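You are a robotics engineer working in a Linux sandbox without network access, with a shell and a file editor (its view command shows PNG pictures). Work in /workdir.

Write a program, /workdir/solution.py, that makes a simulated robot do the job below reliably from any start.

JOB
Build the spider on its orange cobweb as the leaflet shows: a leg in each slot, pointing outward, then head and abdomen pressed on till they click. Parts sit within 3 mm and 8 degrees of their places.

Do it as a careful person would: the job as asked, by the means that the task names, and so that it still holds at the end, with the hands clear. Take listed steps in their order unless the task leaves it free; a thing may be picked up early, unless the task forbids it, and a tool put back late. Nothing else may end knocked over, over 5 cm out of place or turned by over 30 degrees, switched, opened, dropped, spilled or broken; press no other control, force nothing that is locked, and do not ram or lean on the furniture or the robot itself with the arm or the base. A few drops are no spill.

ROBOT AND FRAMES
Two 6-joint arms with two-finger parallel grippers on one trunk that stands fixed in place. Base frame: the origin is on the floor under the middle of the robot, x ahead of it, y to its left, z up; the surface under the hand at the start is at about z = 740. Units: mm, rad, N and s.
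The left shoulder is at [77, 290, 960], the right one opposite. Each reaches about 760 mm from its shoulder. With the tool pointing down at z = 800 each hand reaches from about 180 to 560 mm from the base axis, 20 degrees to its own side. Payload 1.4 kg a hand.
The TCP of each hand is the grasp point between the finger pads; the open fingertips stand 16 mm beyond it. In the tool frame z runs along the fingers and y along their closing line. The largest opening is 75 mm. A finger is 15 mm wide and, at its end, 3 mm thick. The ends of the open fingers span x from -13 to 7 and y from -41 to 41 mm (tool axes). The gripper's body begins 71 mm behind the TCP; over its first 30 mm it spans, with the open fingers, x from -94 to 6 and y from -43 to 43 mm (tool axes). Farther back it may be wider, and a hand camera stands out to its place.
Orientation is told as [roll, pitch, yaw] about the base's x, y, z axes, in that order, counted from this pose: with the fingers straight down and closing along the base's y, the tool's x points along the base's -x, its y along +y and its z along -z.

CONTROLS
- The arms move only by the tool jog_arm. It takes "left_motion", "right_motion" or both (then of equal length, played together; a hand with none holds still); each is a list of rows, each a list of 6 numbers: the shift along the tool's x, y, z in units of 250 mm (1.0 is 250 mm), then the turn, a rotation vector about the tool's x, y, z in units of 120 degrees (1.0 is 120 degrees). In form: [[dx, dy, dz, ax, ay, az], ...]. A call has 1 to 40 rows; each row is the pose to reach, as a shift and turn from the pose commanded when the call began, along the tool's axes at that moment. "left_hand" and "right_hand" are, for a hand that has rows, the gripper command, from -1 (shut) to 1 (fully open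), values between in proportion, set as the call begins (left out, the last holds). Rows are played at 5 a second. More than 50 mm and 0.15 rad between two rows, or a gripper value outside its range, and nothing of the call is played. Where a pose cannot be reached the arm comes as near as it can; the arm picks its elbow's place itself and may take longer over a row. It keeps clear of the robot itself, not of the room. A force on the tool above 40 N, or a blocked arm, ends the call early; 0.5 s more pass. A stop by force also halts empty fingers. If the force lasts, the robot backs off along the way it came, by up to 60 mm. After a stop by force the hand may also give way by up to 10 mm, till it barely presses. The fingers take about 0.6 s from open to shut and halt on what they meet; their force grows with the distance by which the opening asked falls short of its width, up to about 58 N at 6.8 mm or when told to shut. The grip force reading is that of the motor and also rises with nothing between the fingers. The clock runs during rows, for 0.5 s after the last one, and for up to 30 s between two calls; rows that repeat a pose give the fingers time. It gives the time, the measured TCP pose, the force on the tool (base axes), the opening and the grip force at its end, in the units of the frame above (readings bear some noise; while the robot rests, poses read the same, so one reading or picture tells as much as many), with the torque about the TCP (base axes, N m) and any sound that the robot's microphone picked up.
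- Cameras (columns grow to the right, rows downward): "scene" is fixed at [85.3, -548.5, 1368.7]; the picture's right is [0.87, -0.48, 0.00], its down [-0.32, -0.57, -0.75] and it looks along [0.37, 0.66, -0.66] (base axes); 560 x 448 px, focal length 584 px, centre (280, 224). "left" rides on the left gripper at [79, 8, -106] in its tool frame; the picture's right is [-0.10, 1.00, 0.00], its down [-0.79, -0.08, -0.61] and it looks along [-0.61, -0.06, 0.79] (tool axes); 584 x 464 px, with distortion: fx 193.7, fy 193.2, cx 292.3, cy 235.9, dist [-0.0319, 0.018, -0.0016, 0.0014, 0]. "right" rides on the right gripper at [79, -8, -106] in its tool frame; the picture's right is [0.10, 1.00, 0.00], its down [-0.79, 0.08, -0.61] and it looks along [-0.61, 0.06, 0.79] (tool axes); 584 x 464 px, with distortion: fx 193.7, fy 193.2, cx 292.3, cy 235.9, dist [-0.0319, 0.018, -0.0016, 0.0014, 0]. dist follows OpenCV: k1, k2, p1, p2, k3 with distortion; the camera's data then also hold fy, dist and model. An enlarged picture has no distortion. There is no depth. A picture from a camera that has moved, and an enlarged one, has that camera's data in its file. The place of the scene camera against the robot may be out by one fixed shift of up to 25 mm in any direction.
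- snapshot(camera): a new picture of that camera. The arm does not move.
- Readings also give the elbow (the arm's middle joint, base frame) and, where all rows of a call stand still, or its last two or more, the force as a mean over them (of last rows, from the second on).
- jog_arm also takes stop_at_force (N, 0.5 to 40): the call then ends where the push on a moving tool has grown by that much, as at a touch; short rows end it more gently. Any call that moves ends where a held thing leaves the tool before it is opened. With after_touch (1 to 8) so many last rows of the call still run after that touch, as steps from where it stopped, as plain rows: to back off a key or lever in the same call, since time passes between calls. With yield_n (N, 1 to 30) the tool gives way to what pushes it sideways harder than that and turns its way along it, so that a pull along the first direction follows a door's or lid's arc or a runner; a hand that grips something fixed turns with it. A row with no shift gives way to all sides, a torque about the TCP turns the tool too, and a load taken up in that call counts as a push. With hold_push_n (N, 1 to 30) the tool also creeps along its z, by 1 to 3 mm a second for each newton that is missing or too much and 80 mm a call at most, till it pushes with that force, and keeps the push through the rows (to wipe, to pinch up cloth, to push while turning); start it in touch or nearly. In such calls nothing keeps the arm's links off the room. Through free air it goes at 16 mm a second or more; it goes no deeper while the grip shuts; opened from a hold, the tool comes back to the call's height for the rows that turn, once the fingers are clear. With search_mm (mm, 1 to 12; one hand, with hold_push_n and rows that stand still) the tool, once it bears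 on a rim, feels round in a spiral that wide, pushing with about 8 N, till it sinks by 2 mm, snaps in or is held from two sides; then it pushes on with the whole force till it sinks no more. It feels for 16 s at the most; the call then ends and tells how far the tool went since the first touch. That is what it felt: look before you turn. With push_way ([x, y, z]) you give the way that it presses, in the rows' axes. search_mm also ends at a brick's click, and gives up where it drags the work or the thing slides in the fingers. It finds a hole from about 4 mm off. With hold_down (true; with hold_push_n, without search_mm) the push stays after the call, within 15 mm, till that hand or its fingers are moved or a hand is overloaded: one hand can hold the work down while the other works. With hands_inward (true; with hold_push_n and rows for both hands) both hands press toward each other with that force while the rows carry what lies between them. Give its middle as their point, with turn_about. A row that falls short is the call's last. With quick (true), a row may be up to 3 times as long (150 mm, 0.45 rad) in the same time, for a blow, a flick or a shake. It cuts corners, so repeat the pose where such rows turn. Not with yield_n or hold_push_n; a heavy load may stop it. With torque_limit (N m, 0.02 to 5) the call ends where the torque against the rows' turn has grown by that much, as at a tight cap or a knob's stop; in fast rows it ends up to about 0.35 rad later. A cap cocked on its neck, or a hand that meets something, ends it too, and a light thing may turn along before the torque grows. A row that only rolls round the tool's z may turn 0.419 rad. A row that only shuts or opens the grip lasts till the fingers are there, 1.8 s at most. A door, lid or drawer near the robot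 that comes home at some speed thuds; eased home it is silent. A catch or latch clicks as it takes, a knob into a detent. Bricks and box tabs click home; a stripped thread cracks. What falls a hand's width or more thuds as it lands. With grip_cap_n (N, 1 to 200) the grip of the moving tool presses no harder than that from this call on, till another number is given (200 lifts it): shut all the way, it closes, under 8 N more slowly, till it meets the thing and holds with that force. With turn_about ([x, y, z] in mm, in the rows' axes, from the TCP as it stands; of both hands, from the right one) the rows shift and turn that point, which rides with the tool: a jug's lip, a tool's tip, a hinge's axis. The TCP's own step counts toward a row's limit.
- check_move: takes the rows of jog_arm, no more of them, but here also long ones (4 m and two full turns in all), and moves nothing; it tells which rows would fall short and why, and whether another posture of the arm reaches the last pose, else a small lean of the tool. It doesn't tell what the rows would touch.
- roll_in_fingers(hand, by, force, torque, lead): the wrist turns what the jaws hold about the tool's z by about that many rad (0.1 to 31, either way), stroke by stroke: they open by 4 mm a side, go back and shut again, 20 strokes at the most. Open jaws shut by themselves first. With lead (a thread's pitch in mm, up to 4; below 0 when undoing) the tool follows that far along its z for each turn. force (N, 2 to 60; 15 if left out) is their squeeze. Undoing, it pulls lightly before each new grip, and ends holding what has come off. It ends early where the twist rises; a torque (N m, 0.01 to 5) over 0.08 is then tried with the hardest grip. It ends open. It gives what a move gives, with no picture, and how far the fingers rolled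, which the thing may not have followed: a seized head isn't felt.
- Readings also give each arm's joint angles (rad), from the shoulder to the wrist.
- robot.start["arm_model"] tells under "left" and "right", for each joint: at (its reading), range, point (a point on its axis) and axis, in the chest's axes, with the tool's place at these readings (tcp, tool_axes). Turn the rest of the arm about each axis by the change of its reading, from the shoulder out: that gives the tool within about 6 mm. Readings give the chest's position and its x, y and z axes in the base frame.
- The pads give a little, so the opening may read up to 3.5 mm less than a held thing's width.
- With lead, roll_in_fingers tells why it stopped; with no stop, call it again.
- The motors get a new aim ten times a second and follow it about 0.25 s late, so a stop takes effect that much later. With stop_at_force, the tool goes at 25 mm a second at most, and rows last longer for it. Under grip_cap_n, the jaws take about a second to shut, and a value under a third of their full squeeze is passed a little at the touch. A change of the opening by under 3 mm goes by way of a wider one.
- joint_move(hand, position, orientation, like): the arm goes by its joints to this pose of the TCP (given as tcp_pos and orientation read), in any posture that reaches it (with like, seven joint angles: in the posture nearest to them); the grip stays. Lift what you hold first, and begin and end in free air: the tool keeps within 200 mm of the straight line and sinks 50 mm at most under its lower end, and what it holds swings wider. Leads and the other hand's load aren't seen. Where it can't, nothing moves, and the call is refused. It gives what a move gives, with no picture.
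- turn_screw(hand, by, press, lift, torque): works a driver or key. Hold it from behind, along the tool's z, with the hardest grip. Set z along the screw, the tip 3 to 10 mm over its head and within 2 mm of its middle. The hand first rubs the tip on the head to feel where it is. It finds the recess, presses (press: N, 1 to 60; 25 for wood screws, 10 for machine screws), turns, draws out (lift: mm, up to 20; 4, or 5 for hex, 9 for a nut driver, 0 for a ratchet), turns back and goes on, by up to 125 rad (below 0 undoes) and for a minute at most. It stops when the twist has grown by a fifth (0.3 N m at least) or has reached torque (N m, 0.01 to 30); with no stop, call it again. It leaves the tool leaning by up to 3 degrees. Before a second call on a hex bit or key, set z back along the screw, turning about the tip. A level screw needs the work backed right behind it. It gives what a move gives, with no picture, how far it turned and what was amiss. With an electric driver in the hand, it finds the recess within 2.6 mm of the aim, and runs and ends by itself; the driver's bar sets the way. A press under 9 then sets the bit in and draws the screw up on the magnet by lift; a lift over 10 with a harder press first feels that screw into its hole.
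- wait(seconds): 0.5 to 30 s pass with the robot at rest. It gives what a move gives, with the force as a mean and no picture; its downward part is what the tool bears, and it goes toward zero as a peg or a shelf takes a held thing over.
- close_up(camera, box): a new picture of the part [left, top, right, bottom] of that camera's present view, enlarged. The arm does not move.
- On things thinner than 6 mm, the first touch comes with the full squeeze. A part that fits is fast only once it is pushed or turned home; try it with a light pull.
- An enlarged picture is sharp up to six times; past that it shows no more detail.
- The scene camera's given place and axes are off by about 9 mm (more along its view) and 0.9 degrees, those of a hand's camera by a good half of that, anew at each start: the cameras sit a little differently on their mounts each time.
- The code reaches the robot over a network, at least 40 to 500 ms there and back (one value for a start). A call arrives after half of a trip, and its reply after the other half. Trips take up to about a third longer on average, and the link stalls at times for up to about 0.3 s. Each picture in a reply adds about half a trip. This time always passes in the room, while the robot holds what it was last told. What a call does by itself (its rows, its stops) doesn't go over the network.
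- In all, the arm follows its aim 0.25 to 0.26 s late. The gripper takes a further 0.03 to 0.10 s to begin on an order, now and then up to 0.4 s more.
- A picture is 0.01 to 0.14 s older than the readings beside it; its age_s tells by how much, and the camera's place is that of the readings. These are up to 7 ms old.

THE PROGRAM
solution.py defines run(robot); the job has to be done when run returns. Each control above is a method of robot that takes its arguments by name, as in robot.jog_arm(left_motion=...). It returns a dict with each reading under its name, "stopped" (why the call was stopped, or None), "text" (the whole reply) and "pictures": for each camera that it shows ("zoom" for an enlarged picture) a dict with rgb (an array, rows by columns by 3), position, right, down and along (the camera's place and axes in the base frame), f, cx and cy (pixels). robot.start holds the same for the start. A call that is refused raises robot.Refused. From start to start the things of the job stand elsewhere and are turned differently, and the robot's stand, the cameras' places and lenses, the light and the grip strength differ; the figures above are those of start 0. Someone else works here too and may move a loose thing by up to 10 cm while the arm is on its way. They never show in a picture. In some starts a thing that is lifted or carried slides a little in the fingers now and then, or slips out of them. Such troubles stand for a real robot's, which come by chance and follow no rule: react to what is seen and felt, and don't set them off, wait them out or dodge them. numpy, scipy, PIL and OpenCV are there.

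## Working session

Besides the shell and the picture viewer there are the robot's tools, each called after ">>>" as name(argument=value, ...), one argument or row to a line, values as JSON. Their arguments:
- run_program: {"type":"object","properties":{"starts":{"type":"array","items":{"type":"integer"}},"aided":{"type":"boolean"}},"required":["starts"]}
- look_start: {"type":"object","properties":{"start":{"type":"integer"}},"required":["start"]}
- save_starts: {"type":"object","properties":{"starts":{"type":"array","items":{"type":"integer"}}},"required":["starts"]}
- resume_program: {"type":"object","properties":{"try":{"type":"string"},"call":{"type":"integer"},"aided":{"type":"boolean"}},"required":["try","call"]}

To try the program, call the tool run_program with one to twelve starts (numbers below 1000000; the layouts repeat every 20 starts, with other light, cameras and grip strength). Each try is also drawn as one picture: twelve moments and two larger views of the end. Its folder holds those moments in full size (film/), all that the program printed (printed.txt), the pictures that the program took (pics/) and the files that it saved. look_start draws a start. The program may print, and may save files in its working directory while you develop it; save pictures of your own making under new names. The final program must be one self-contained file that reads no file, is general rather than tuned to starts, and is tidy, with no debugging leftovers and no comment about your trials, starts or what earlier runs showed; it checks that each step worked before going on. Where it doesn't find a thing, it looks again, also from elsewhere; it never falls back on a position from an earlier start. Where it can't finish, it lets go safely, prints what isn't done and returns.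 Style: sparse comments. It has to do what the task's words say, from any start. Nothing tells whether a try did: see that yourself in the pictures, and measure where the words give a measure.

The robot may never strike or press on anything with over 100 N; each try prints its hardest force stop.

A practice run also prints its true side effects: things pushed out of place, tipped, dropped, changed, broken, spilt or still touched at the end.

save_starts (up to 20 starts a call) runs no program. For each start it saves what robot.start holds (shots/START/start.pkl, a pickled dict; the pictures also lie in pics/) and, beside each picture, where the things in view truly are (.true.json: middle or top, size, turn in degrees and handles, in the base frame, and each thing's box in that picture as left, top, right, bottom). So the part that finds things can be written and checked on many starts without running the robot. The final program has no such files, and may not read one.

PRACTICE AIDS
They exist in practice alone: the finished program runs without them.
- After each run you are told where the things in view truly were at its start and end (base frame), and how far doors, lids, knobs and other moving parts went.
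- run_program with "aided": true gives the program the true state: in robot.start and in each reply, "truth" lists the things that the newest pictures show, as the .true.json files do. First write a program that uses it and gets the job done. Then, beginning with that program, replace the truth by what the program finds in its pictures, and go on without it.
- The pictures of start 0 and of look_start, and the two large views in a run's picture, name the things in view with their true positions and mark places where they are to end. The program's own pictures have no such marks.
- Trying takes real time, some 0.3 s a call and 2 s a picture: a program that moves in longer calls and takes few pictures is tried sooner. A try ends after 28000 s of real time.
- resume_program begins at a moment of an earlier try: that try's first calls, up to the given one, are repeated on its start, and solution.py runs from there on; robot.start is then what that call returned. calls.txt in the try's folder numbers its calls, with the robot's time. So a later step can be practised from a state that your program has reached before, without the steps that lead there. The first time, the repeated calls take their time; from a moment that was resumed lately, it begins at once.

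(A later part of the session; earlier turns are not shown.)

View /workdir/pics/m_scene0.png

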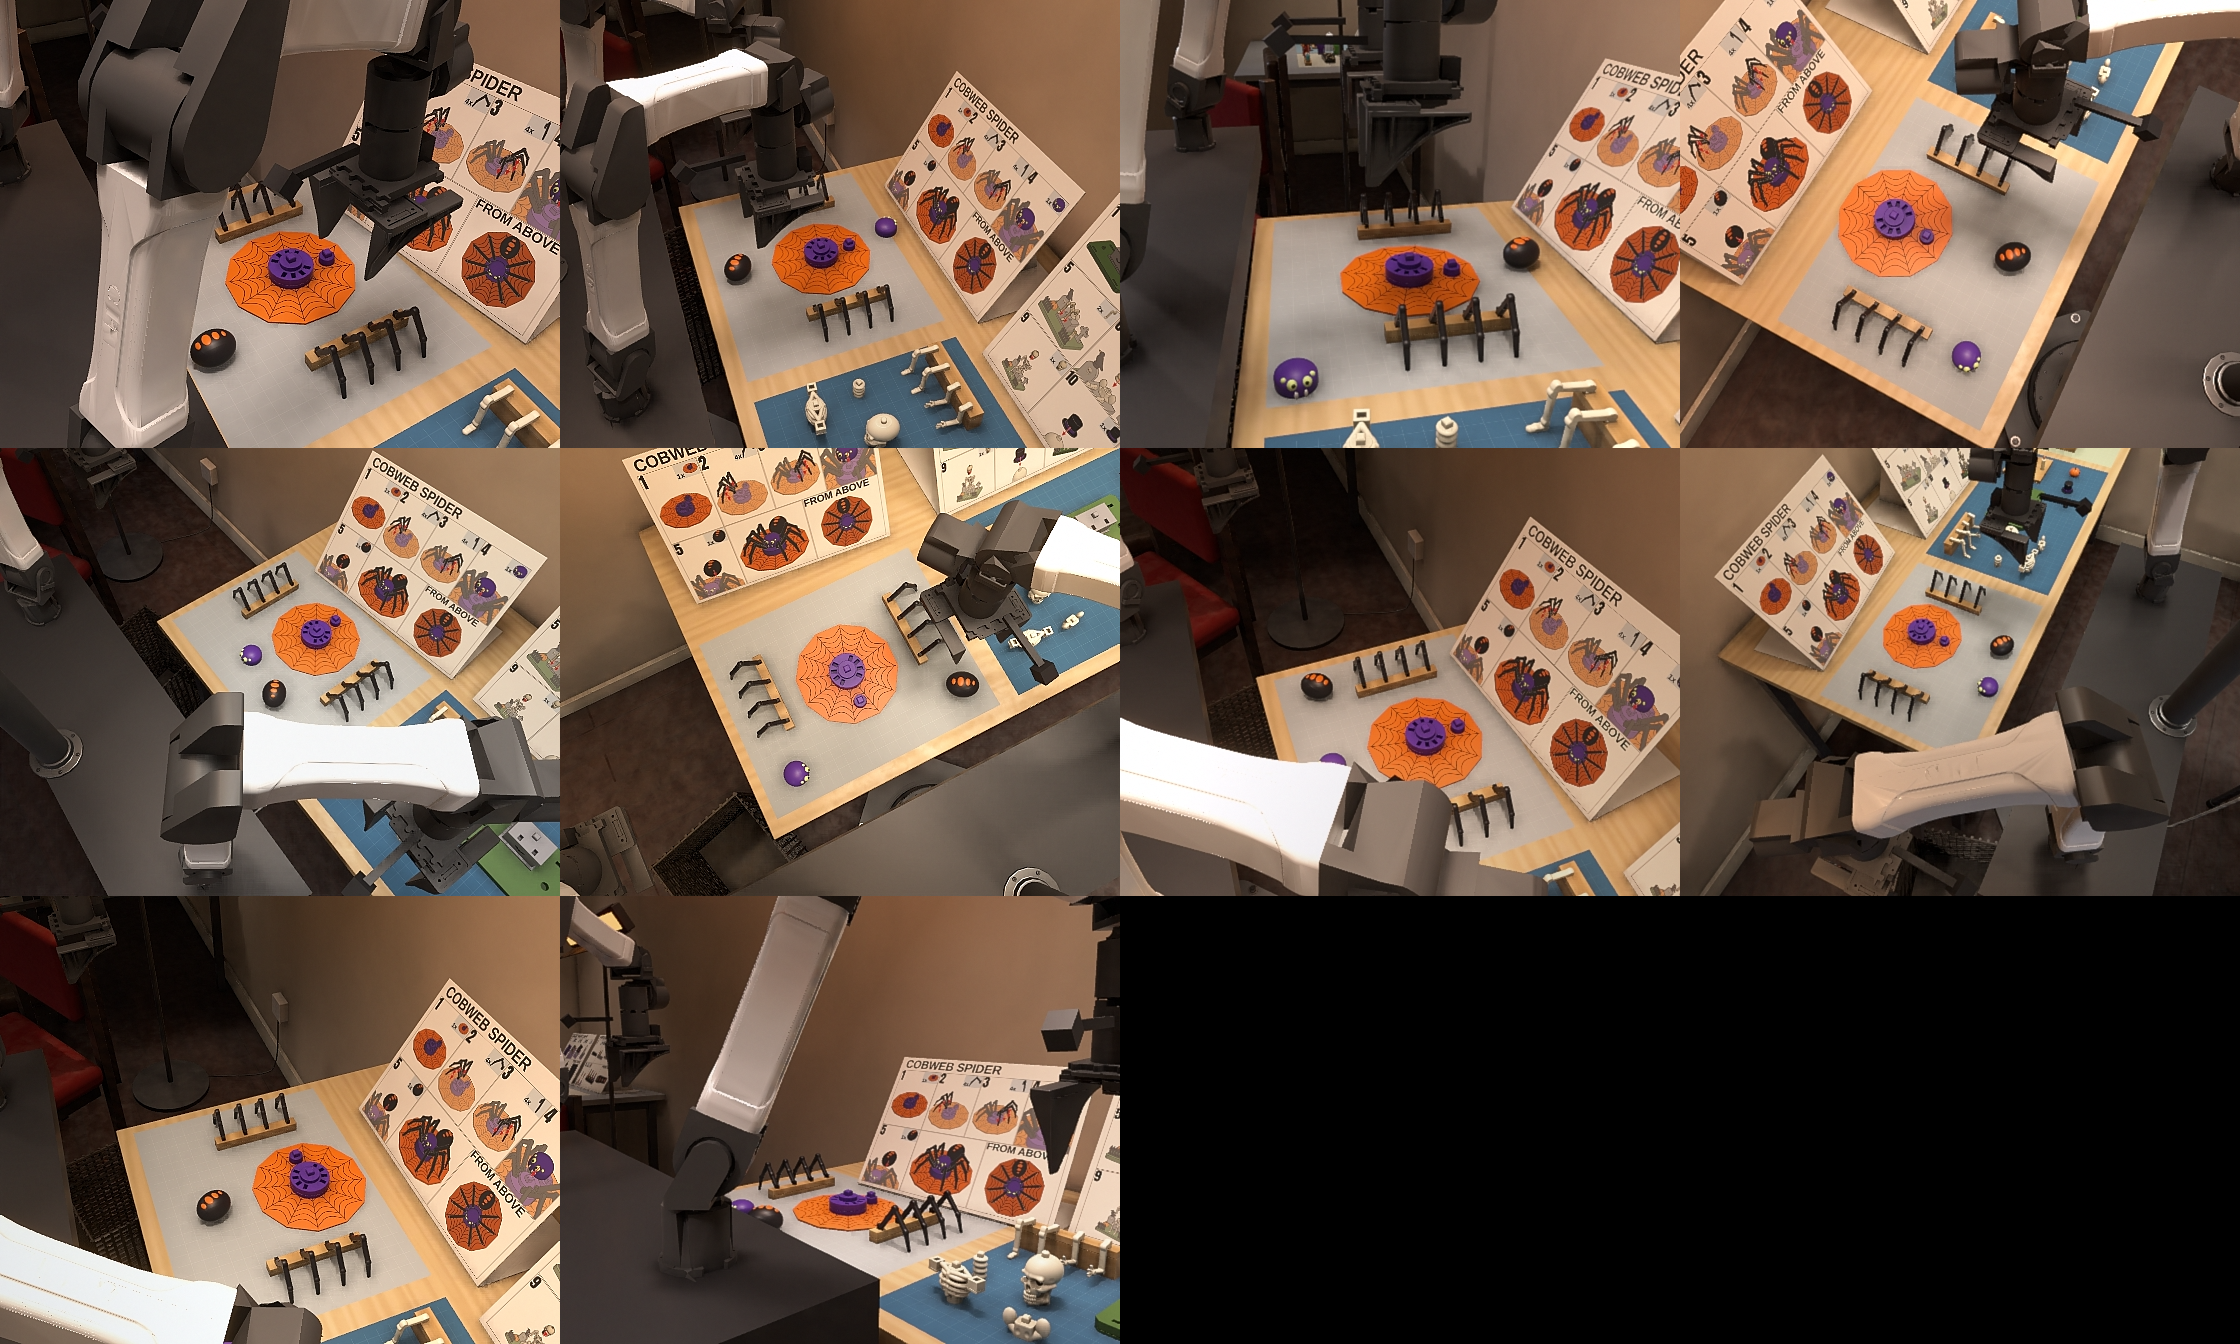

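```bash
cd /workdir; cat > solution.py <<'E'
import numpy as np, cv2
def run(robot):
    print([m for m in dir(robot) if not m.startswith('_')])
    st=robot.start
    P=st['pictures']['scene']
    def proj(p):
        d=np.array(p)-P['position']; z=d@P['along']
        return P['cx']+P['f']*(d@P['right'])/z, P['cy']+P['f']*(d@P['down'])/z, P['f']/z
    tr=st['truth']
    print(type(tr), tr)
    things=tr if isinstance(tr,list) else tr['things']
    pts=[]
    n=0
    for t in things:
        if t['name'] in('cobweb stand','spider head','spider abdomen'): pts.append((t['centre'],55))
        if t['name']=='spider leg':
            if n%4==0: pts.append((t['centre'],55))
            n+=1
        if t['name']=='cobweb stand': c=t['centre']
    for p,r in pts:
        u,v,s=proj(p)
        h=max(r*s,20)
        try:
            o=robot.close_up(camera='scene',box=[int(u-h),int(v-h),int(u+h),int(v+h)])
            z=o['pictures']['zoom']; print(o['text'],{k:(v if k!='rgb' else v.shape) for k,v in z.items()})
        except robot.Refused as e: print('ref',e)
    for b in ([180,90,450,310],[180,90,320,200],[300,90,450,210],[180,190,320,310],[300,190,440,320]):
        if P['position'][2]<1100: 
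            b=[b[0]+100,b[1]+60,b[2]+100,b[3]+10]
            o=robot.close_up(camera='scene',box=b)
E
```

```text
(no output)
```

>>> run_program(
  starts=[9,2,5],
  aided=true,
)

```text
start 9: the program ran to its end; ended at 4 s after 10 calls; force stops 0; side effects: none; picture: runs/003_start9/film.png
truly, at the start (base frame, mm): cobweb stand middle [490.0, -26.0, 760.0], turned -86.0 degrees; spider leg middle [438.0, 154.0, 772.0], turned 90.0 degrees; spider leg middle [480.0, 154.0, 772.0], turned 90.0 degrees; spider leg middle [522.0, 154.0, 772.0], turned 90.0 degrees; spider leg middle [564.0, 154.0, 772.0], turned 90.0 degrees; spider leg middle [438.0, -190.0, 772.0], turned -90.0 degrees; spider leg middle [480.0, -190.0, 772.0], turned -90.0 degrees; spider leg middle [522.0, -190.0, 772.0], turned -90.0 degrees; spider leg middle [564.0, -190.0, 772.0], turned -90.0 degrees; spider head middle [332.0, 80.0, 753.0], turned -114.0 degrees; spider abdomen middle [320.0, -13.0, 761.0], turned -134.0 degrees; pelvis middle [366.0, -458.0, 753.0], turned -80.0 degrees; grinning skull middle [452.0, -428.0, 773.0], turned -105.0 degrees; ribcage middle [371.0, -358.0, 765.0], turned -98.0 degrees; graveyard plinth middle [501.0, -593.0, 771.0], turned -90.0 degrees; backbone middle [451.0, -338.0, 758.0], turned -70.0 degrees
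truly, at the end (base frame, mm): cobweb stand middle [490.0, -26.0, 760.0], turned -86.0 degrees; spider leg middle [438.0, 154.0, 772.0], turned 90.0 degrees; spider leg middle [480.0, 154.0, 772.0], turned 90.0 degrees; spider leg middle [522.0, 154.0, 772.0], turned 90.0 degrees; spider leg middle [564.0, 154.0, 772.0], turned 90.0 degrees; spider leg middle [438.0, -190.0, 772.0], turned -90.0 degrees; spider leg middle [480.0, -190.0, 772.0], turned -90.0 degrees; spider leg middle [522.0, -190.0, 772.0], turned -90.0 degrees; spider leg middle [564.0, -190.0, 772.0], turned -90.0 degrees; spider head middle [332.0, 80.0, 753.0], turned -114.0 degrees; spider abdomen middle [320.0, -13.0, 761.0], turned -134.0 degrees; pelvis middle [366.0, -458.0, 753.0], turned -80.0 degrees; grinning skull middle [452.0, -428.0, 773.0], turned -105.0 degrees; ribcage middle [371.0, -358.0, 765.0], turned -98.0 degrees; graveyard plinth middle [501.0, -593.0, 771.0], turned -90.0 degrees; backbone middle [451.0, -338.0, 758.0], turned -70.0 degrees
der head', 'centre': [332.0, 80.0, 753.0], 'size': [47.0, 47.0, 27.0], 'yaw': -114.0, 'tilt': 0, 'foot_top_z': [740.0, 767.0]}, {'name': 'spider abdomen', 'centre': [320.0, -13.0, 761.0], 'size': [50.0, 62.0, 42.0], 'yaw': -134.0, 'tilt': 0, 'foot_top_z': [740.0, 782.0]}, {'name': 'pelvis', 'centre': [366.0, -458.0, 753.0], 'size': [53.0, 19.0, 27.0], 'yaw': -80.0, 'tilt': 0, 'foot_top_z': [740.0, 767.0]}, {'name': 'grinning skull', 'centre': [452.0, -428.0, 773.0], 'size': [40.0, 52.0, 66.0], 'yaw': -105.0, 'tilt': 0, 'foot_top_z': [740.0, 806.0]}, {'name': 'ribcage', 'centre': [371.0, -358.0, 765.0], 'size': [83.0, 33.0, 51.0], 'yaw': -98.0, 'tilt': 0, 'foot_top_z': [740.0, 791.0]}, {'name': 'graveyard plinth', 'centre': [501.0, -593.0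, 771.0], 'size': [190.0, 130.0, 62.0], 'yaw': -90.0, 'tilt': 0, 'foot_top_z': [740.0, 802.0]}, {'name': 'backbone', 'centre': [451.0, -338.0, 758.0], 'size': [20.0, 20.0, 36.0], 'yaw': -70.0, 'tilt': 0, 'foot_top_z': [740.0, 776.0]}]
7.34 times; it has an f, cx and cy of its own {'position': array([-154.1, -758.2, 1070.6]), 'right': array([ 0.7507, -0.6606,  0.    ]), 'down': array([-0.107 , -0.1215, -0.9868]), 'along': array([ 0.6519,  0.7408, -0.1619]), 'f': 4120.2, 'cx': 283.7, 'cy': -374.6, 'age_s': 0.12, 'rgb': (448, 560, 3)}
8.15 times; it has an f, cx and cy of its own {'position': array([-154.1, -758.2, 1070.6]), 'right': array([ 0.7507, -0.6606,  0.    ]), 'down': array([-0.107 , -0.1215, -0.9868]), 'along': array([ 0.6519,  0.7408, -0.1619]), 'f': 4569.7, 'cx': 935.7, 'cy': -268.8, 'age_s': 0.117, 'rgb': (448, 560, 3)}
6.22 times; it has an f, cx and cy of its own {'position': array([-154.1, -758.2, 1070.6]), 'right': array([ 0.7507, -0.6606,  0.    ]), 'down': array([-0.107 , -0.1215, -0.9868]), 'along': array([ 0.6519,  0.7408, -0.1619]), 'f': 3490.7, 'cx': 0.0, 'cy': -435.6, 'age_s': 0.126, 'rgb': (448, 560, 3)}
7.23 times; it has an f, cx and cy of its own {'position': array([-154.1, -758.2, 1070.6]), 'right': array([ 0.7507, -0.6606,  0.    ]), 'down': array([-0.107 , -0.1215, -0.9868]), 'along': array([ 0.6519,  0.7408, -0.1619]), 'f': 4053.8, 'cx': 1056.8, 'cy': -426.3, 'age_s': 0.113, 'rgb': (448, 560, 3)}
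6.69 times; it has an f, cx and cy of its own {'position': array([-154.1, -758.2, 1070.6]), 'right': array([ 0.7507, -0.6606,  0.    ]), 'down': array([-0.107 , -0.1215, -0.9868]), 'along': array([ 0.6519,  0.7408, -0.1619]), 'f': 3751.2, 'cx': 845.0, 'cy': -448.0, 'age_s': 0.109, 'rgb': (448, 560, 3)}

start 2: the program ran to its end; ended at 1 s after 5 calls; force stops 0; side effects: none; picture: runs/003_start2/film.png
truly, at the start (base frame, mm): cobweb stand middle [380.0, -22.0, 760.0], turned -92.0 degrees; spider leg middle [338.0, 154.0, 772.0], turned 90.0 degrees; spider leg middle [380.0, 154.0, 772.0], turned 90.0 degrees; spider leg middle [422.0, 154.0, 772.0], turned 90.0 degrees; spider leg middle [464.0, 154.0, 772.0], turned 90.0 degrees; spider leg middle [338.0, -190.0, 772.0], turned -90.0 degrees; spider leg middle [380.0, -190.0, 772.0], turned -90.0 degrees; spider leg middle [422.0, -190.0, 772.0], turned -90.0 degrees; spider leg middle [464.0, -190.0, 772.0], turned -90.0 degrees; spider head middle [217.0, -222.0, 753.0], turned 11.0 degrees; spider abdomen middle [552.0, -10.0, 761.0], turned 122.0 degrees; backbone middle [351.0, -338.0, 758.0], turned -70.0 degrees; ribcage middle [271.0, -358.0, 765.0], turned -98.0 degrees; leg bone middle [464.0, -331.0, 767.0], turned 180.0 degrees; leg bone middle [464.0, -369.0, 767.0], turned 180.0 degrees; grinning skull middle [352.0, -428.0, 773.0], turned -105.0 degrees
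truly, at the end (base frame, mm): cobweb stand middle [380.0, -22.0, 760.0], turned -92.0 degrees; spider leg middle [338.0, 154.0, 772.0], turned 90.0 degrees; spider leg middle [380.0, 154.0, 772.0], turned 90.0 degrees; spider leg middle [422.0, 154.0, 772.0], turned 90.0 degrees; spider leg middle [464.0, 154.0, 772.0], turned 90.0 degrees; spider leg middle [338.0, -190.0, 772.0], turned -90.0 degrees; spider leg middle [380.0, -190.0, 772.0], turned -90.0 degrees; spider leg middle [422.0, -190.0, 772.0], turned -90.0 degrees; spider leg middle [464.0, -190.0, 772.0], turned -90.0 degrees; spider head middle [217.0, -222.0, 753.0], turned 11.0 degrees; spider abdomen middle [552.0, -10.0, 761.0], turned 122.0 degrees; backbone middle [351.0, -338.0, 758.0], turned -70.0 degrees; ribcage middle [271.0, -358.0, 765.0], turned -98.0 degrees; leg bone middle [464.0, -331.0, 767.0], turned 180.0 degrees; leg bone middle [464.0, -369.0, 767.0], turned 180.0 degrees; grinning skull middle [352.0, -428.0, 773.0], turned -105.0 degrees
'name': 'spider head', 'centre': [217.0, -222.0, 753.0], 'size': [47.0, 47.0, 27.0], 'yaw': 11.0, 'tilt': 0, 'foot_top_z': [740.0, 767.0]}, {'name': 'spider abdomen', 'centre': [552.0, -10.0, 761.0], 'size': [50.0, 62.0, 42.0], 'yaw': 122.0, 'tilt': 0, 'foot_top_z': [740.0, 782.0]}, {'name': 'backbone', 'centre': [351.0, -338.0, 758.0], 'size': [20.0, 20.0, 36.0], 'yaw': -70.0, 'tilt': 0, 'foot_top_z': [740.0, 776.0]}, {'name': 'ribcage', 'centre': [271.0, -358.0, 765.0], 'size': [83.0, 33.0, 51.0], 'yaw': -98.0, 'tilt': 0, 'foot_top_z': [740.0, 791.0]}, {'name': 'leg bone', 'centre': [464.0, -331.0, 767.0], 'size': [64.0, 8.0, 54.0], 'yaw': 180.0, 'tilt': 0, 'foot_top_z': [740.0, 794.0]}, {'name': 'leg bone', 'centre': [464.0, -369.0, 767.0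], 'size': [64.0, 8.0, 54.0], 'yaw': 180.0, 'tilt': 0, 'foot_top_z': [740.0, 794.0]}, {'name': 'grinning skull', 'centre': [352.0, -428.0, 773.0], 'size': [40.0, 52.0, 66.0], 'yaw': -105.0, 'tilt': 0, 'foot_top_z': [740.0, 806.0]}]
5.74 times; it has an f, cx and cy of its own {'position': array([ 250.5, -722.7, 1140.1]), 'right': array([ 0.983 , -0.1836,  0.    ]), 'down': array([-0.0731, -0.3915, -0.9172]), 'along': array([ 0.1684,  0.9017, -0.3983]), 'f': 3252.7, 'cx': 288.6, 'cy': -34.5, 'age_s': 0.016, 'rgb': (448, 560, 3)}
6.89 times; it has an f, cx and cy of its own {'position': array([ 250.5, -722.7, 1140.1]), 'right': array([ 0.983 , -0.1836,  0.    ]), 'down': array([-0.0731, -0.3915, -0.9172]), 'along': array([ 0.1684,  0.9017, -0.3983]), 'f': 3903.3, 'cx': 590.2, 'cy': 275.7, 'age_s': 0.036, 'rgb': (448, 560, 3)}
4.62 times; it has an f, cx and cy of its own {'position': array([ 250.5, -722.7, 1140.1]), 'right': array([ 0.983 , -0.1836,  0.    ]), 'down': array([-0.0731, -0.3915, -0.9172]), 'along': array([ 0.1684,  0.9017, -0.3983]), 'f': 2615.6, 'cx': 328.5, 'cy': -272.5, 'age_s': 0.033, 'rgb': (448, 560, 3)}
4.31 times; it has an f, cx and cy of its own {'position': array([ 250.5, -722.7, 1140.1]), 'right': array([ 0.983 , -0.1836,  0.    ]), 'down': array([-0.0731, -0.3915, -0.9172]), 'along': array([ 0.1684,  0.9017, -0.3983]), 'f': 2439.5, 'cx': 788.3, 'cy': -430.8, 'age_s': 0.043, 'rgb': (448, 560, 3)}
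6.05 times; it has an f, cx and cy of its own {'position': array([ 250.5, -722.7, 1140.1]), 'right': array([ 0.983 , -0.1836,  0.    ]), 'down': array([-0.0731, -0.3915, -0.9172]), 'along': array([ 0.1684,  0.9017, -0.3983]), 'f': 3428.5, 'cx': -389.0, 'cy': 36.3, 'age_s': 0.019, 'rgb': (448, 560, 3)}

start 5: the program ran to its end; ended at 1 s after 5 calls; force stops 0; side effects: none; picture: runs/003_start5/film.png
truly, at the start (base frame, mm): cobweb stand middle [423.0, 80.0, 760.0], turned 87.0 degrees; spider leg middle [388.0, 254.0, 772.0], turned 90.0 degrees; spider leg middle [430.0, 254.0, 772.0], turned 90.0 degrees; spider leg middle [472.0, 254.0, 772.0], turned 90.0 degrees; spider leg middle [514.0, 254.0, 772.0], turned 90.0 degrees; spider leg middle [388.0, -90.0, 772.0], turned -90.0 degrees; spider leg middle [430.0, -90.0, 772.0], turned -90.0 degrees; spider leg middle [472.0, -90.0, 772.0], turned -90.0 degrees; spider leg middle [514.0, -90.0, 772.0], turned -90.0 degrees; spider head middle [293.0, 250.0, 753.0], turned -29.0 degrees; spider abdomen middle [301.0, -103.0, 761.0], turned -32.0 degrees; ribcage middle [321.0, -258.0, 765.0], turned -98.0 degrees; backbone middle [401.0, -238.0, 758.0], turned -70.0 degrees; leg bone middle [514.0, -231.0, 767.0], turned 180.0 degrees; grinning skull middle [402.0, -328.0, 773.0], turned -105.0 degrees; leg bone middle [514.0, -269.0, 767.0], turned 180.0 degrees
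truly, at the end (base frame, mm): cobweb stand middle [423.0, 80.0, 760.0], turned 87.0 degrees; spider leg middle [388.0, 254.0, 772.0], turned 90.0 degrees; spider leg middle [430.0, 254.0, 772.0], turned 90.0 degrees; spider leg middle [472.0, 254.0, 772.0], turned 90.0 degrees; spider leg middle [514.0, 254.0, 772.0], turned 90.0 degrees; spider leg middle [388.0, -90.0, 772.0], turned -90.0 degrees; spider leg middle [430.0, -90.0, 772.0], turned -90.0 degrees; spider leg middle [472.0, -90.0, 772.0], turned -90.0 degrees; spider leg middle [514.0, -90.0, 772.0], turned -90.0 degrees; spider head middle [293.0, 250.0, 753.0], turned -29.0 degrees; spider abdomen middle [301.0, -103.0, 761.0], turned -32.0 degrees; ribcage middle [321.0, -258.0, 765.0], turned -98.0 degrees; backbone middle [401.0, -238.0, 758.0], turned -70.0 degrees; leg bone middle [514.0, -231.0, 767.0], turned 180.0 degrees; grinning skull middle [402.0, -328.0, 773.0], turned -105.0 degrees; leg bone middle [514.0, -269.0, 767.0], turned 180.0 degrees
me': 'spider head', 'centre': [293.0, 250.0, 753.0], 'size': [47.0, 47.0, 27.0], 'yaw': -29.0, 'tilt': 0, 'foot_top_z': [740.0, 767.0]}, {'name': 'spider abdomen', 'centre': [301.0, -103.0, 761.0], 'size': [50.0, 62.0, 42.0], 'yaw': -32.0, 'tilt': 0, 'foot_top_z': [740.0, 782.0]}, {'name': 'ribcage', 'centre': [321.0, -258.0, 765.0], 'size': [83.0, 33.0, 51.0], 'yaw': -98.0, 'tilt': 0, 'foot_top_z': [740.0, 791.0]}, {'name': 'backbone', 'centre': [401.0, -238.0, 758.0], 'size': [20.0, 20.0, 36.0], 'yaw': -70.0, 'tilt': 0, 'foot_top_z': [740.0, 776.0]}, {'name': 'leg bone', 'centre': [514.0, -231.0, 767.0], 'size': [64.0, 8.0, 54.0], 'yaw': 180.0, 'tilt': 0, 'foot_top_z': [740.0, 794.0]}, {'name': 'grinning skull', 'centre': [402.0, -328.0, 773.0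], 'size': [40.0, 52.0, 66.0], 'yaw': -105.0, 'tilt': 0, 'foot_top_z': [740.0, 806.0]}, {'name': 'leg bone', 'centre': [514.0, -269.0, 767.0], 'size': [64.0, 8.0, 54.0], 'yaw': 180.0, 'tilt': 0, 'foot_top_z': [740.0, 794.0]}]
7.72 times; it has an f, cx and cy of its own {'position': array([ 213.9,  173.2, 1692. ]), 'right': array([-0.4585, -0.8887,  0.    ]), 'down': array([-0.8627,  0.4451, -0.2402]), 'along': array([ 0.2135, -0.1101, -0.9707]), 'f': 3902.2, 'cx': 334.1, 'cy': 216.3, 'age_s': 0.045, 'rgb': (448, 560, 3)}
7.47 times; it has an f, cx and cy of its own {'position': array([ 213.9,  173.2, 1692. ]), 'right': array([-0.4585, -0.8887,  0.    ]), 'down': array([-0.8627,  0.4451, -0.2402]), 'along': array([ 0.2135, -0.1101, -0.9707]), 'f': 3772.1, 'cx': 903.5, 'cy': -209.1, 'age_s': 0.034, 'rgb': (448, 560, 3)}
7.72 times; it has an f, cx and cy of its own {'position': array([ 213.9,  173.2, 1692. ]), 'right': array([-0.4585, -0.8887,  0.    ]), 'down': array([-0.8627,  0.4451, -0.2402]), 'along': array([ 0.2135, -0.1101, -0.9707]), 'f': 3902.2, 'cx': -345.7, 'cy': 417.1, 'age_s': 0.028, 'rgb': (448, 560, 3)}
7.34 times; it has an f, cx and cy of its own {'position': array([ 213.9,  173.2, 1692. ]), 'right': array([-0.4585, -0.8887,  0.    ]), 'down': array([-0.8627,  0.4451, -0.2402]), 'along': array([ 0.2135, -0.1101, -0.9707]), 'f': 3710.3, 'cx': 706.0, 'cy': -543.5, 'age_s': 0.054, 'rgb': (448, 560, 3)}
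7.72 times; it has an f, cx and cy of its own {'position': array([ 213.9,  173.2, 1692. ]), 'right': array([-0.4585, -0.8887,  0.    ]), 'down': array([-0.8627,  0.4451, -0.2402]), 'along': array([ 0.2135, -0.1101, -0.9707]), 'f': 3902.2, 'cx': -558.1, 'cy': 123.6, 'age_s': 0.024, 'rgb': (448, 560, 3)}
```

```bash
cd /workdir; ls runs/003_start9 runs/003_start9/pics; cat runs/003_start9/calls.txt; cat > mont.py <<'E'
import sys,cv2,numpy as np
out=sys.argv[1]; n=int(sys.argv[2]); fs=sys.argv[3:]
import os
sc=float(os.environ.get('SC',1))
ims=[cv2.imread(f) for f in fs]
H=max(i.shape[0] for i in ims);W=max(i.shape[1] for i in ims)
o=[]
for f,i in zip(fs,ims):
    c=np.zeros((H,W,3),np.uint8);c[:i.shape[0],:i.shape[1]]=i
    if sc!=1:c=cv2.resize(c,None,fx=sc,fy=sc,interpolation=cv2.INTER_AREA if sc<1 else cv2.INTER_CUBIC)
    cv2.putText(c,os.path.basename(f)[:-4],(3,14),0,0.5,(0,255,255),1);o.append(c)
while len(o)%n:o.append(0*o[0])
cv2.imwrite(out,np.vstack([np.hstack(o[i:i+n]) for i in range(0,len(o),n)]))
E
python3 mont.py pics/a.png 3 runs/003_start9/pics/*zoom*.png;  python3 mont.py pics/b.png 3 runs/003_start2/pics/*zoom*.png runs/003_start5/pics/*zoom*.png
```

```text
runs/003_start9:
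calls.txt
film
film.png
pics
printed.txt
solution.py

runs/003_start9/pics:
000_left.json
000_left.png
000_right.json
000_right.png
000_scene.json
000_scene.png
001_zoom.json
001_zoom.png
002_zoom.json
002_zoom.png
003_zoom.json
003_zoom.png
004_zoom.json
004_zoom.png
005_zoom.json
005_zoom.png
006_zoom.json
006_zoom.png
007_zoom.json
007_zoom.png
008_zoom.json
008_zoom.png
009_zoom.json
009_zoom.png
010_zoom.json
010_zoom.png
1 0.2 s close_up
2 0.6 s close_up
3 1.0 s close_up
4 1.4 s close_up
5 1.9 s close_up
6 2.3 s close_up
7 2.7 s close_up
8 3.1 s close_up
9 3.6 s close_up
10 4.0 s close_up
```

View /workdir/pics/a.png

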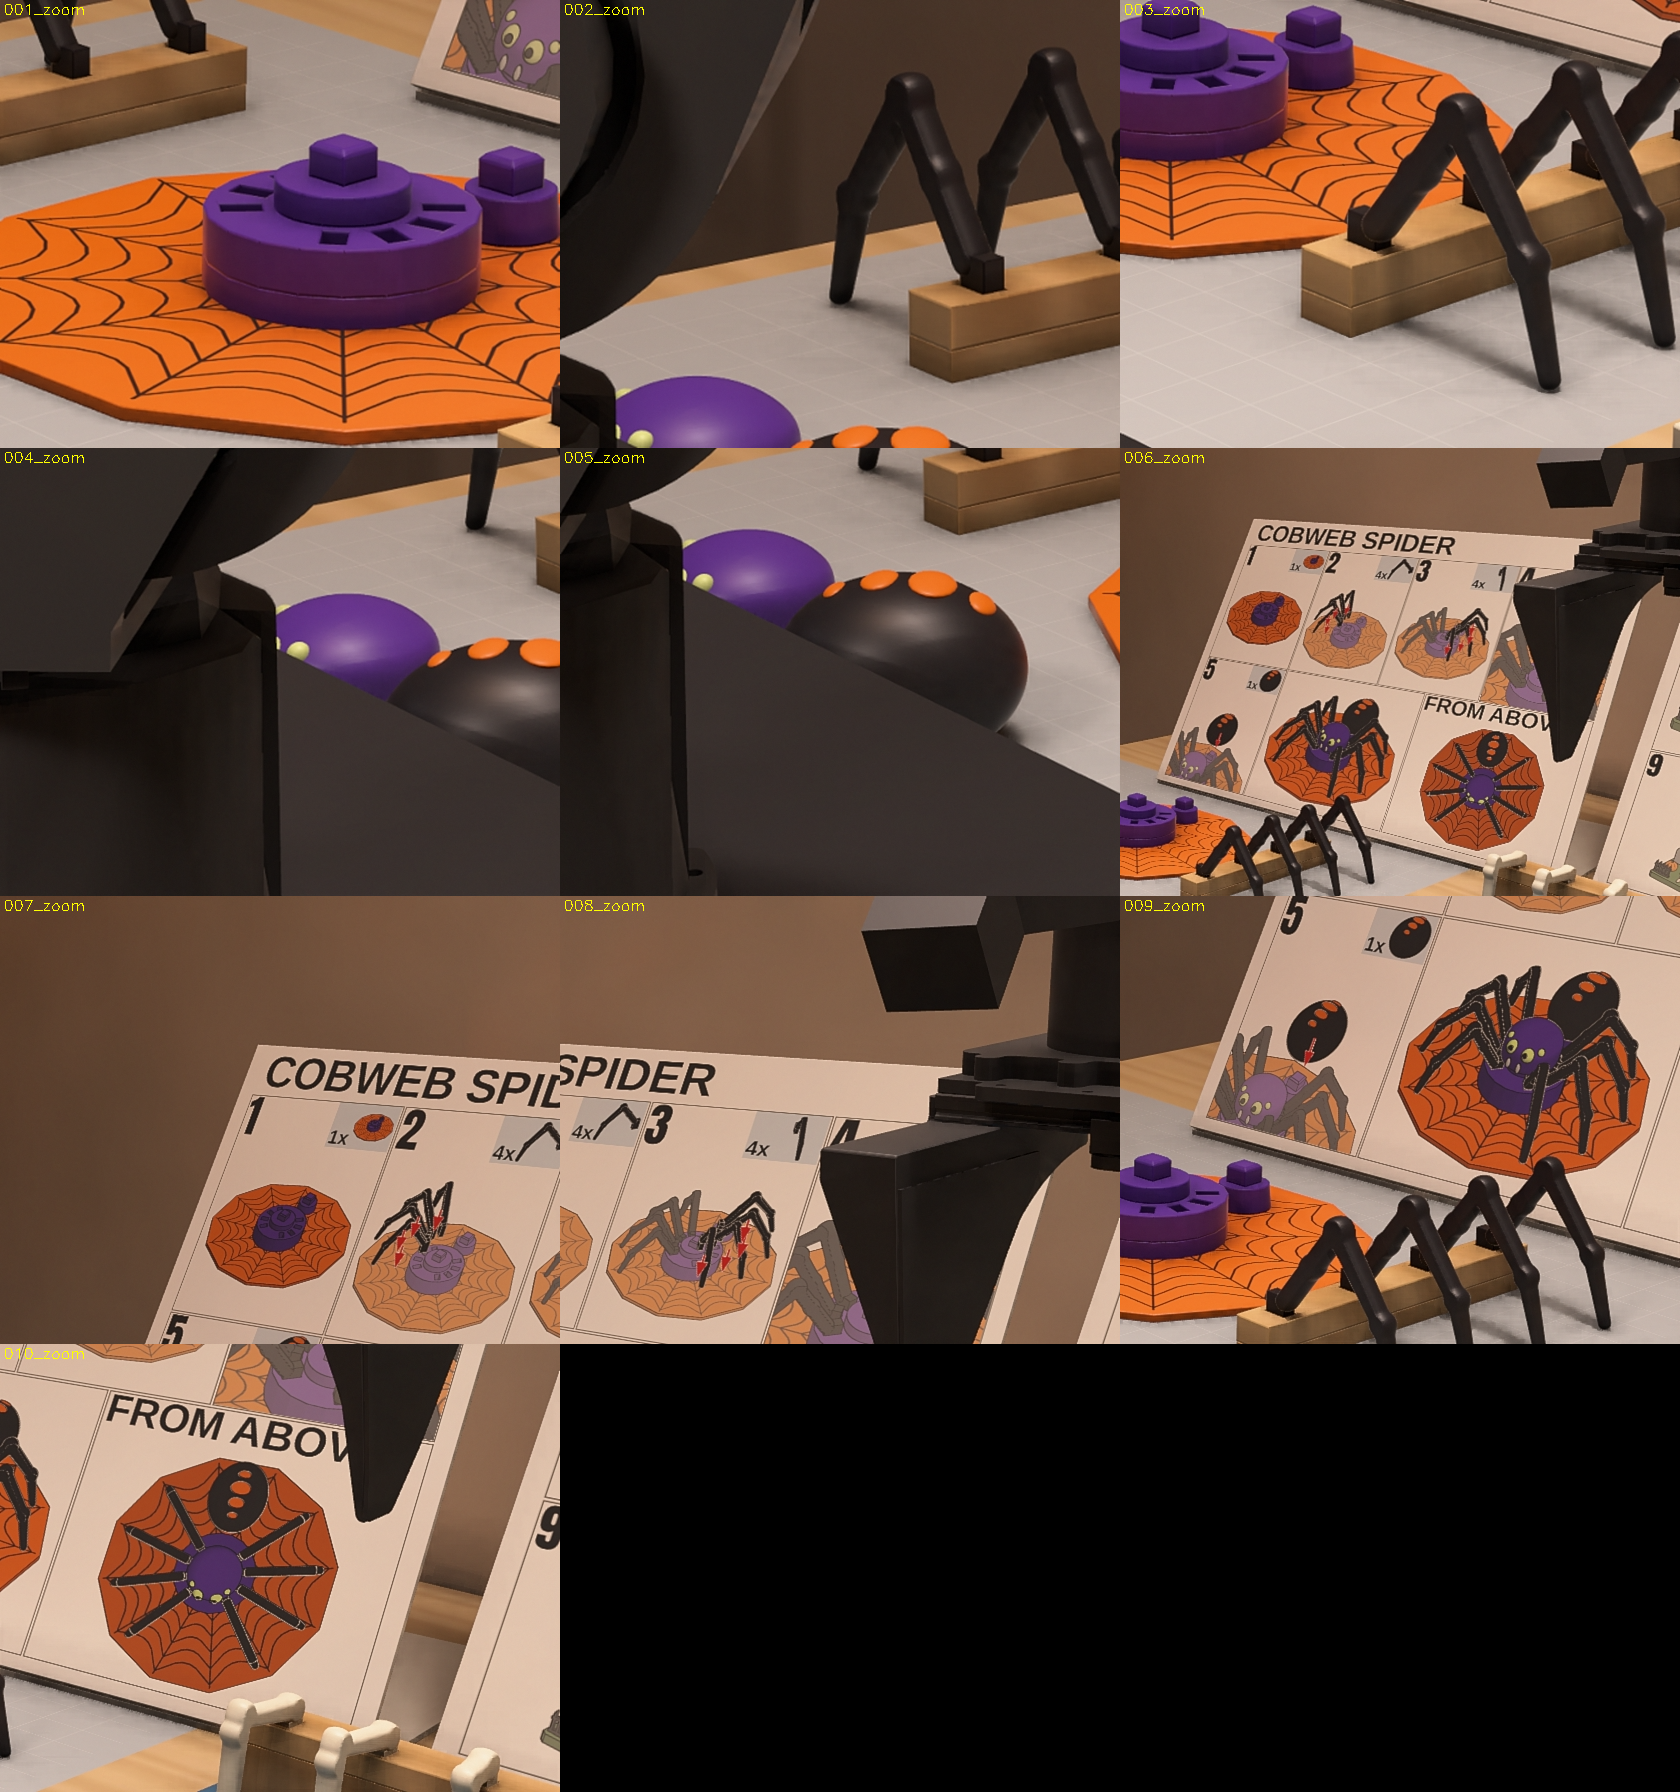

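View /workdir/pics/b.png

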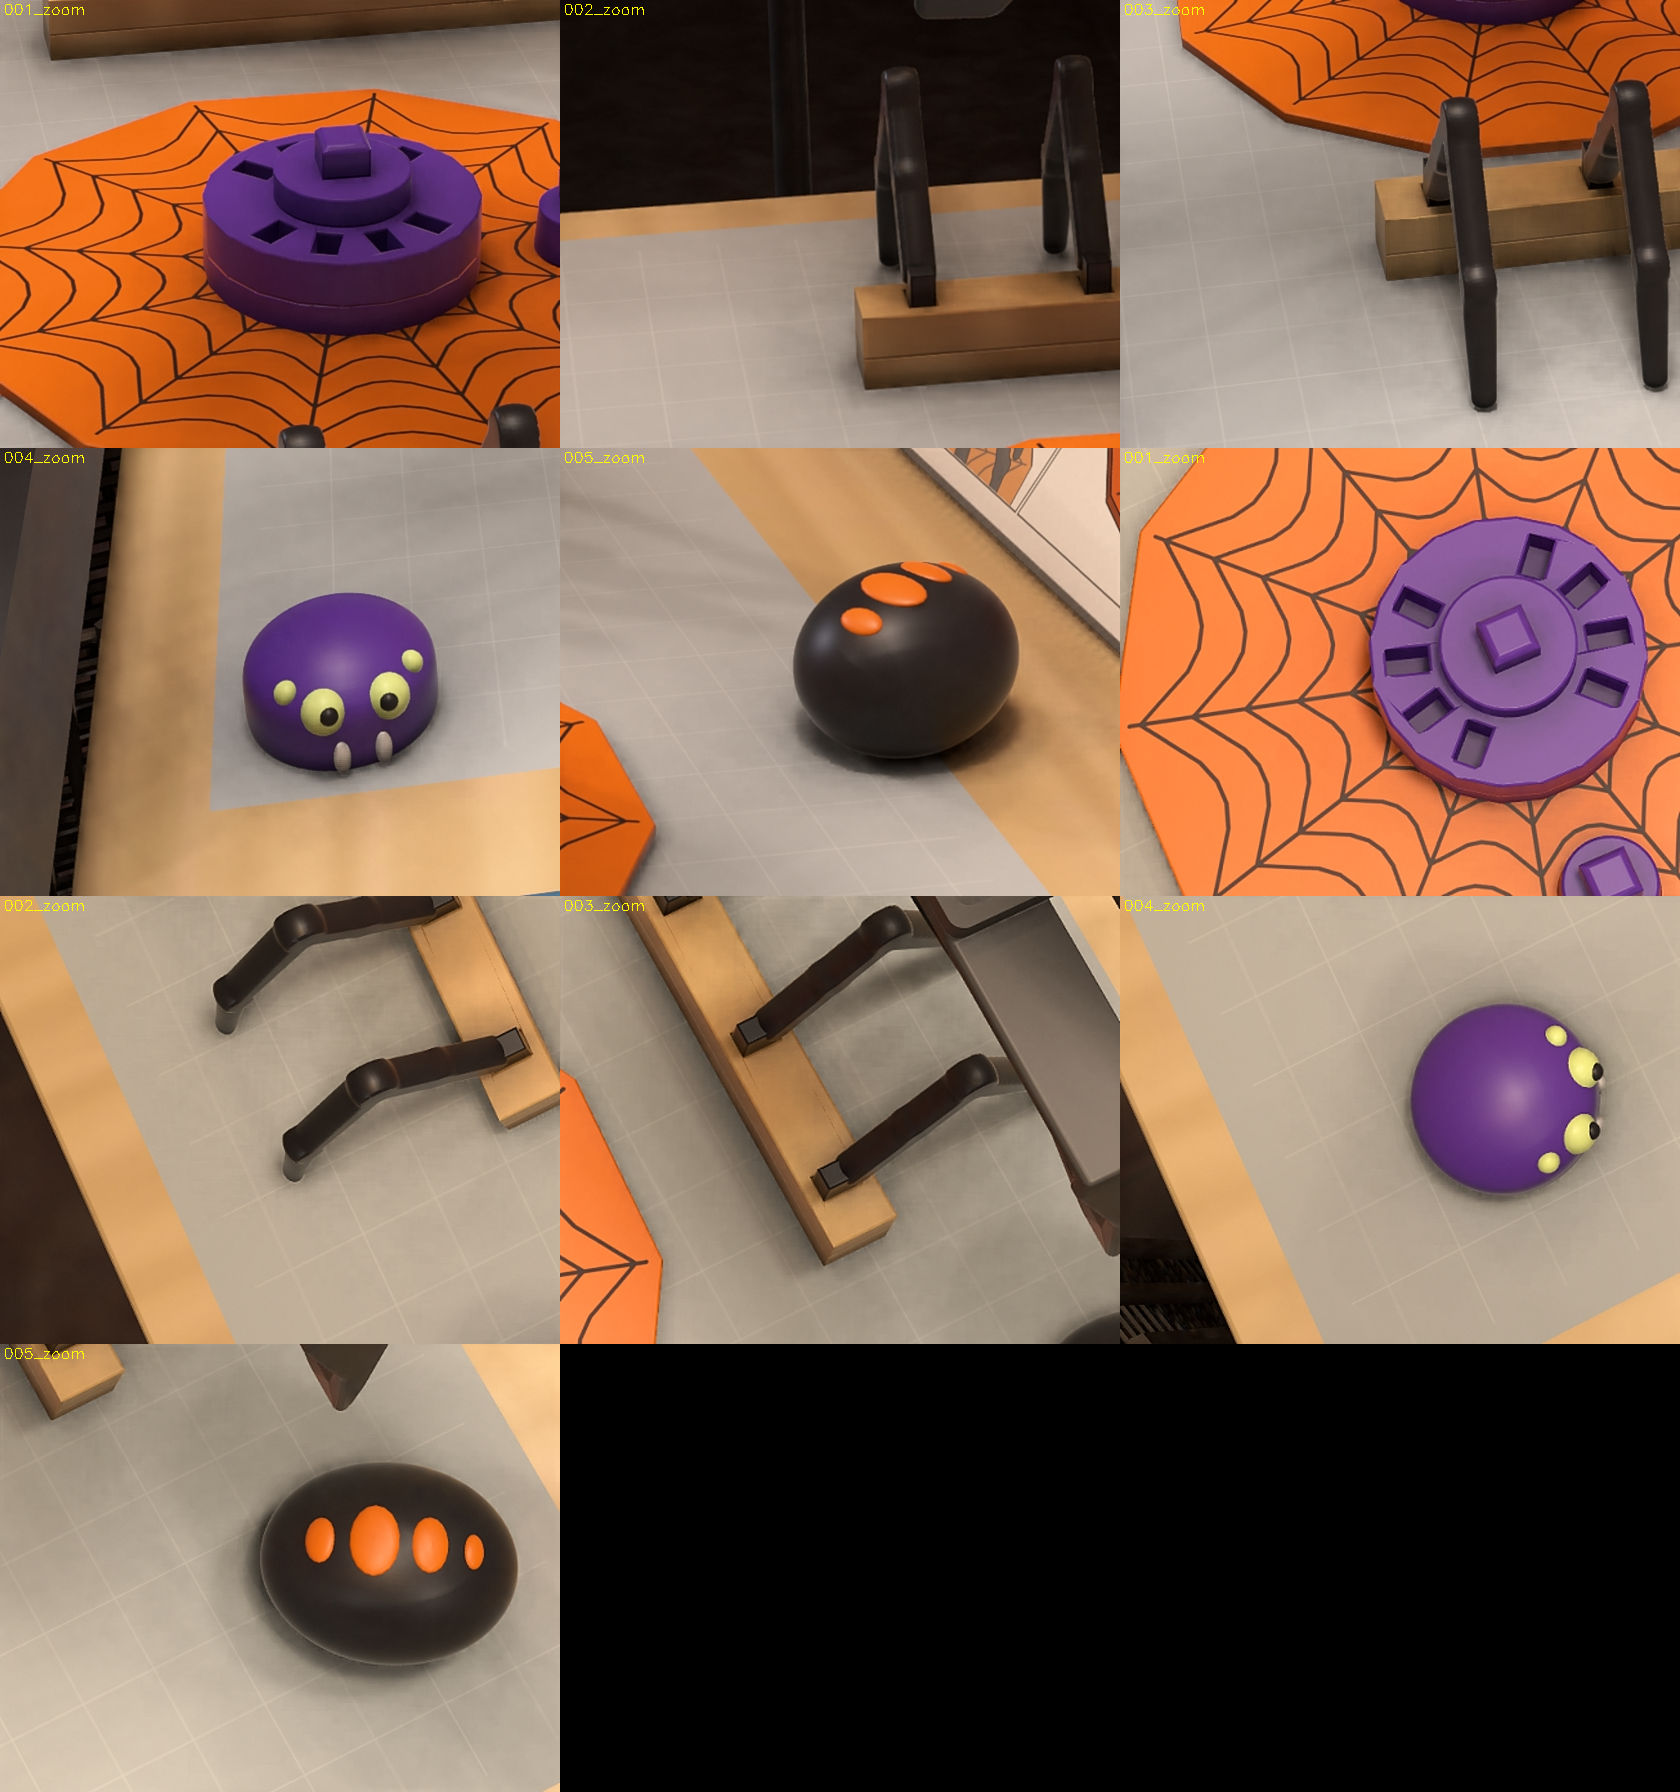

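```bash
cd /workdir; cat > kin0.py <<'E'
import pickle,numpy as np
from scipy.spatial.transform import Rotation as Ro
np.set_printoptions(precision=3,suppress=True,linewidth=150)
def fk(m,q):
    R=np.eye(3);t=np.zeros(3)
    for i in range(7):
        a=np.array(m['axis'][i])
        if not a.any(): continue
        a=a/np.linalg.norm(a);p=np.array(m['point'][i])
        r=Ro.from_rotvec(a*(q[i]-m['at'][i])).as_matrix()
        t=t+R@(p-r@p);R=R@r
    return R@np.array(m['tcp'])+t+[0,0,960],R@np.array(m['tool_axes']).T
if __name__=='__main__':
    S=[pickle.load(open(f'shots/{s}/start.pkl','rb')) for s in range(20)]
    for h in ('left','right'):
        m=S[0]['arm_model'][h]
        P=np.array(m['point']);print(np.linalg.norm(np.diff(P,axis=0),axis=1),np.array(m['tcp'])-P[4])
        for s in S[:8]:
            p,R=fk(m,s[h+'_joint angles']);print(p-s[h+'_tcp_pos'],np.array(s[h+'_joint angles']))
        print(fk(m,[0,0,0,np.pi/2,0,np.pi/2,0]))
        for q4 in np.arange(0,1,0.1):
            best=max((fk(m,[0,q2,0,q4,np.pi-q2-q4,np.pi/2,0])[0][0],q2) for q2 in np.arange(0,2,0.005) if abs(fk(m,[0,q2,0,q4,np.pi-q2-q4,np.pi/2,0])[0][2]-795)<4)
            print(q4,best,np.pi-best[1]-q4)
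E
python3 kin0.py
```

```text
[ 45.515   0.    264.035 252.217  83.873  52.907] [ -43.     0.3 -240.5]
[-0.211 -0.072 -0.297] [0.513 0.229 0.    1.499 1.412 1.574 0.51 ]
[-0.165  0.194  0.019] [0.552 0.293 0.    1.454 1.395 1.566 0.548]
[ 0.164  0.231 -0.164] [0.569 0.325 0.    1.534 1.278 1.566 0.564]
[ 0.081 -0.078  0.02 ] [-0.534  0.075  0.     1.724  1.34   1.58  -0.531]
[-0.038 -0.058  0.162] [-0.532  0.094  0.     1.822  1.225  1.578 -0.527]
[-0.142  0.173  0.109] [-0.691  0.072  0.     1.613  1.454  1.58  -0.686]
[ 0.172  0.292 -0.262] [-0.593  0.084  0.     1.829  1.223  1.58  -0.586]
[ 0.061  0.085 -0.244] [-0.525  0.089  0.     1.824  1.23   1.58  -0.52 ]
(array([ 565.279,  300.041, 1240.062]), array([[ 0., -0.,  1.],
       [ 0.,  1.,  0.],
       [-1.,  0.,  0.]]))
0.0 (np.float64(543.2936195924408), np.float64(1.545)) 1.5965926535897932
0.1 (np.float64(545.9976340604078), np.float64(1.5)) 1.541592653589793
0.2 (np.float64(547.0678352352143), np.float64(1.45)) 1.4915926535897932
0.30000000000000004 (np.float64(546.8606297562526), np.float64(1.4000000000000001)) 1.441592653589793
0.4 (np.float64(545.3765355293099), np.float64(1.35)) 1.3915926535897931
0.5 (np.float64(542.6192620170523), np.float64(1.3)) 1.341592653589793
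0.6000000000000001 (np.float64(538.5957009672994), np.float64(1.25)) 1.291592653589793
0.7000000000000001 (np.float64(533.3159091872466), np.float64(1.2)) 1.2415926535897932
0.8 (np.float64(526.7930834066809), np.float64(1.1500000000000001)) 1.191592653589793
0.9 (np.float64(519.0435272930317), np.float64(1.1)) 1.1415926535897931
[ 45.551   0.    263.959 252.27   83.872  53.014] [ -43.2    1.  -240.4]
[-0.086  0.528  0.055] [0.339 0.314 0.    1.548 1.274 1.566 0.333]
[ 0.129  0.306 -0.267] [0.468 0.148 0.    1.574 1.415 1.566 0.464]
[0.391 0.017 0.451] [0.52  0.239 0.    1.644 1.251 1.566 0.517]
[-0.315  0.078 -0.348] [0.524 0.248 0.    1.477 1.412 1.564 0.52 ]
[-0.452  0.473 -0.104] [-0.627  0.066  0.     1.62   1.452  1.581 -0.623]
[ 0.058 -0.379 -0.056] [0.6   0.38  0.    1.454 1.302 1.571 0.597]
[ 0.343  0.247 -0.321] [-0.572  0.093  0.     1.593  1.452  1.58  -0.565]
[-0.353  0.527 -0.452] [0.288 0.243 0.    1.639 1.258 1.564 0.281]
(array([ 565.34 , -299.926, 1239.868]), array([[-0., -0.,  1.],
       [ 0.,  1.,  0.],
       [-1.,  0., -0.]]))
0.0 (np.float64(543.2358136147959), np.float64(1.545)) 1.5965926535897932
0.1 (np.float64(545.9385844467425), np.float64(1.5)) 1.541592653589793
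0.2 (np.float64(547.0074487947741), np.float64(1.45)) 1.4915926535897932
0.30000000000000004 (np.float64(546.7989679927198), np.float64(1.4000000000000001)) 1.441592653589793
0.4 (np.float64(545.3136631340101), np.float64(1.35)) 1.3915926535897931
0.5 (np.float64(542.5552467072605), np.float64(1.3)) 1.341592653589793
0.6000000000000001 (np.float64(538.5306133169817), np.float64(1.25)) 1.291592653589793
0.7000000000000001 (np.float64(533.2498224506612), np.float64(1.2)) 1.2415926535897932
0.8 (np.float64(526.7260733352821), np.float64(1.1500000000000001)) 1.191592653589793
0.9 (np.float64(518.9756719461296), np.float64(1.1)) 1.1415926535897931
```

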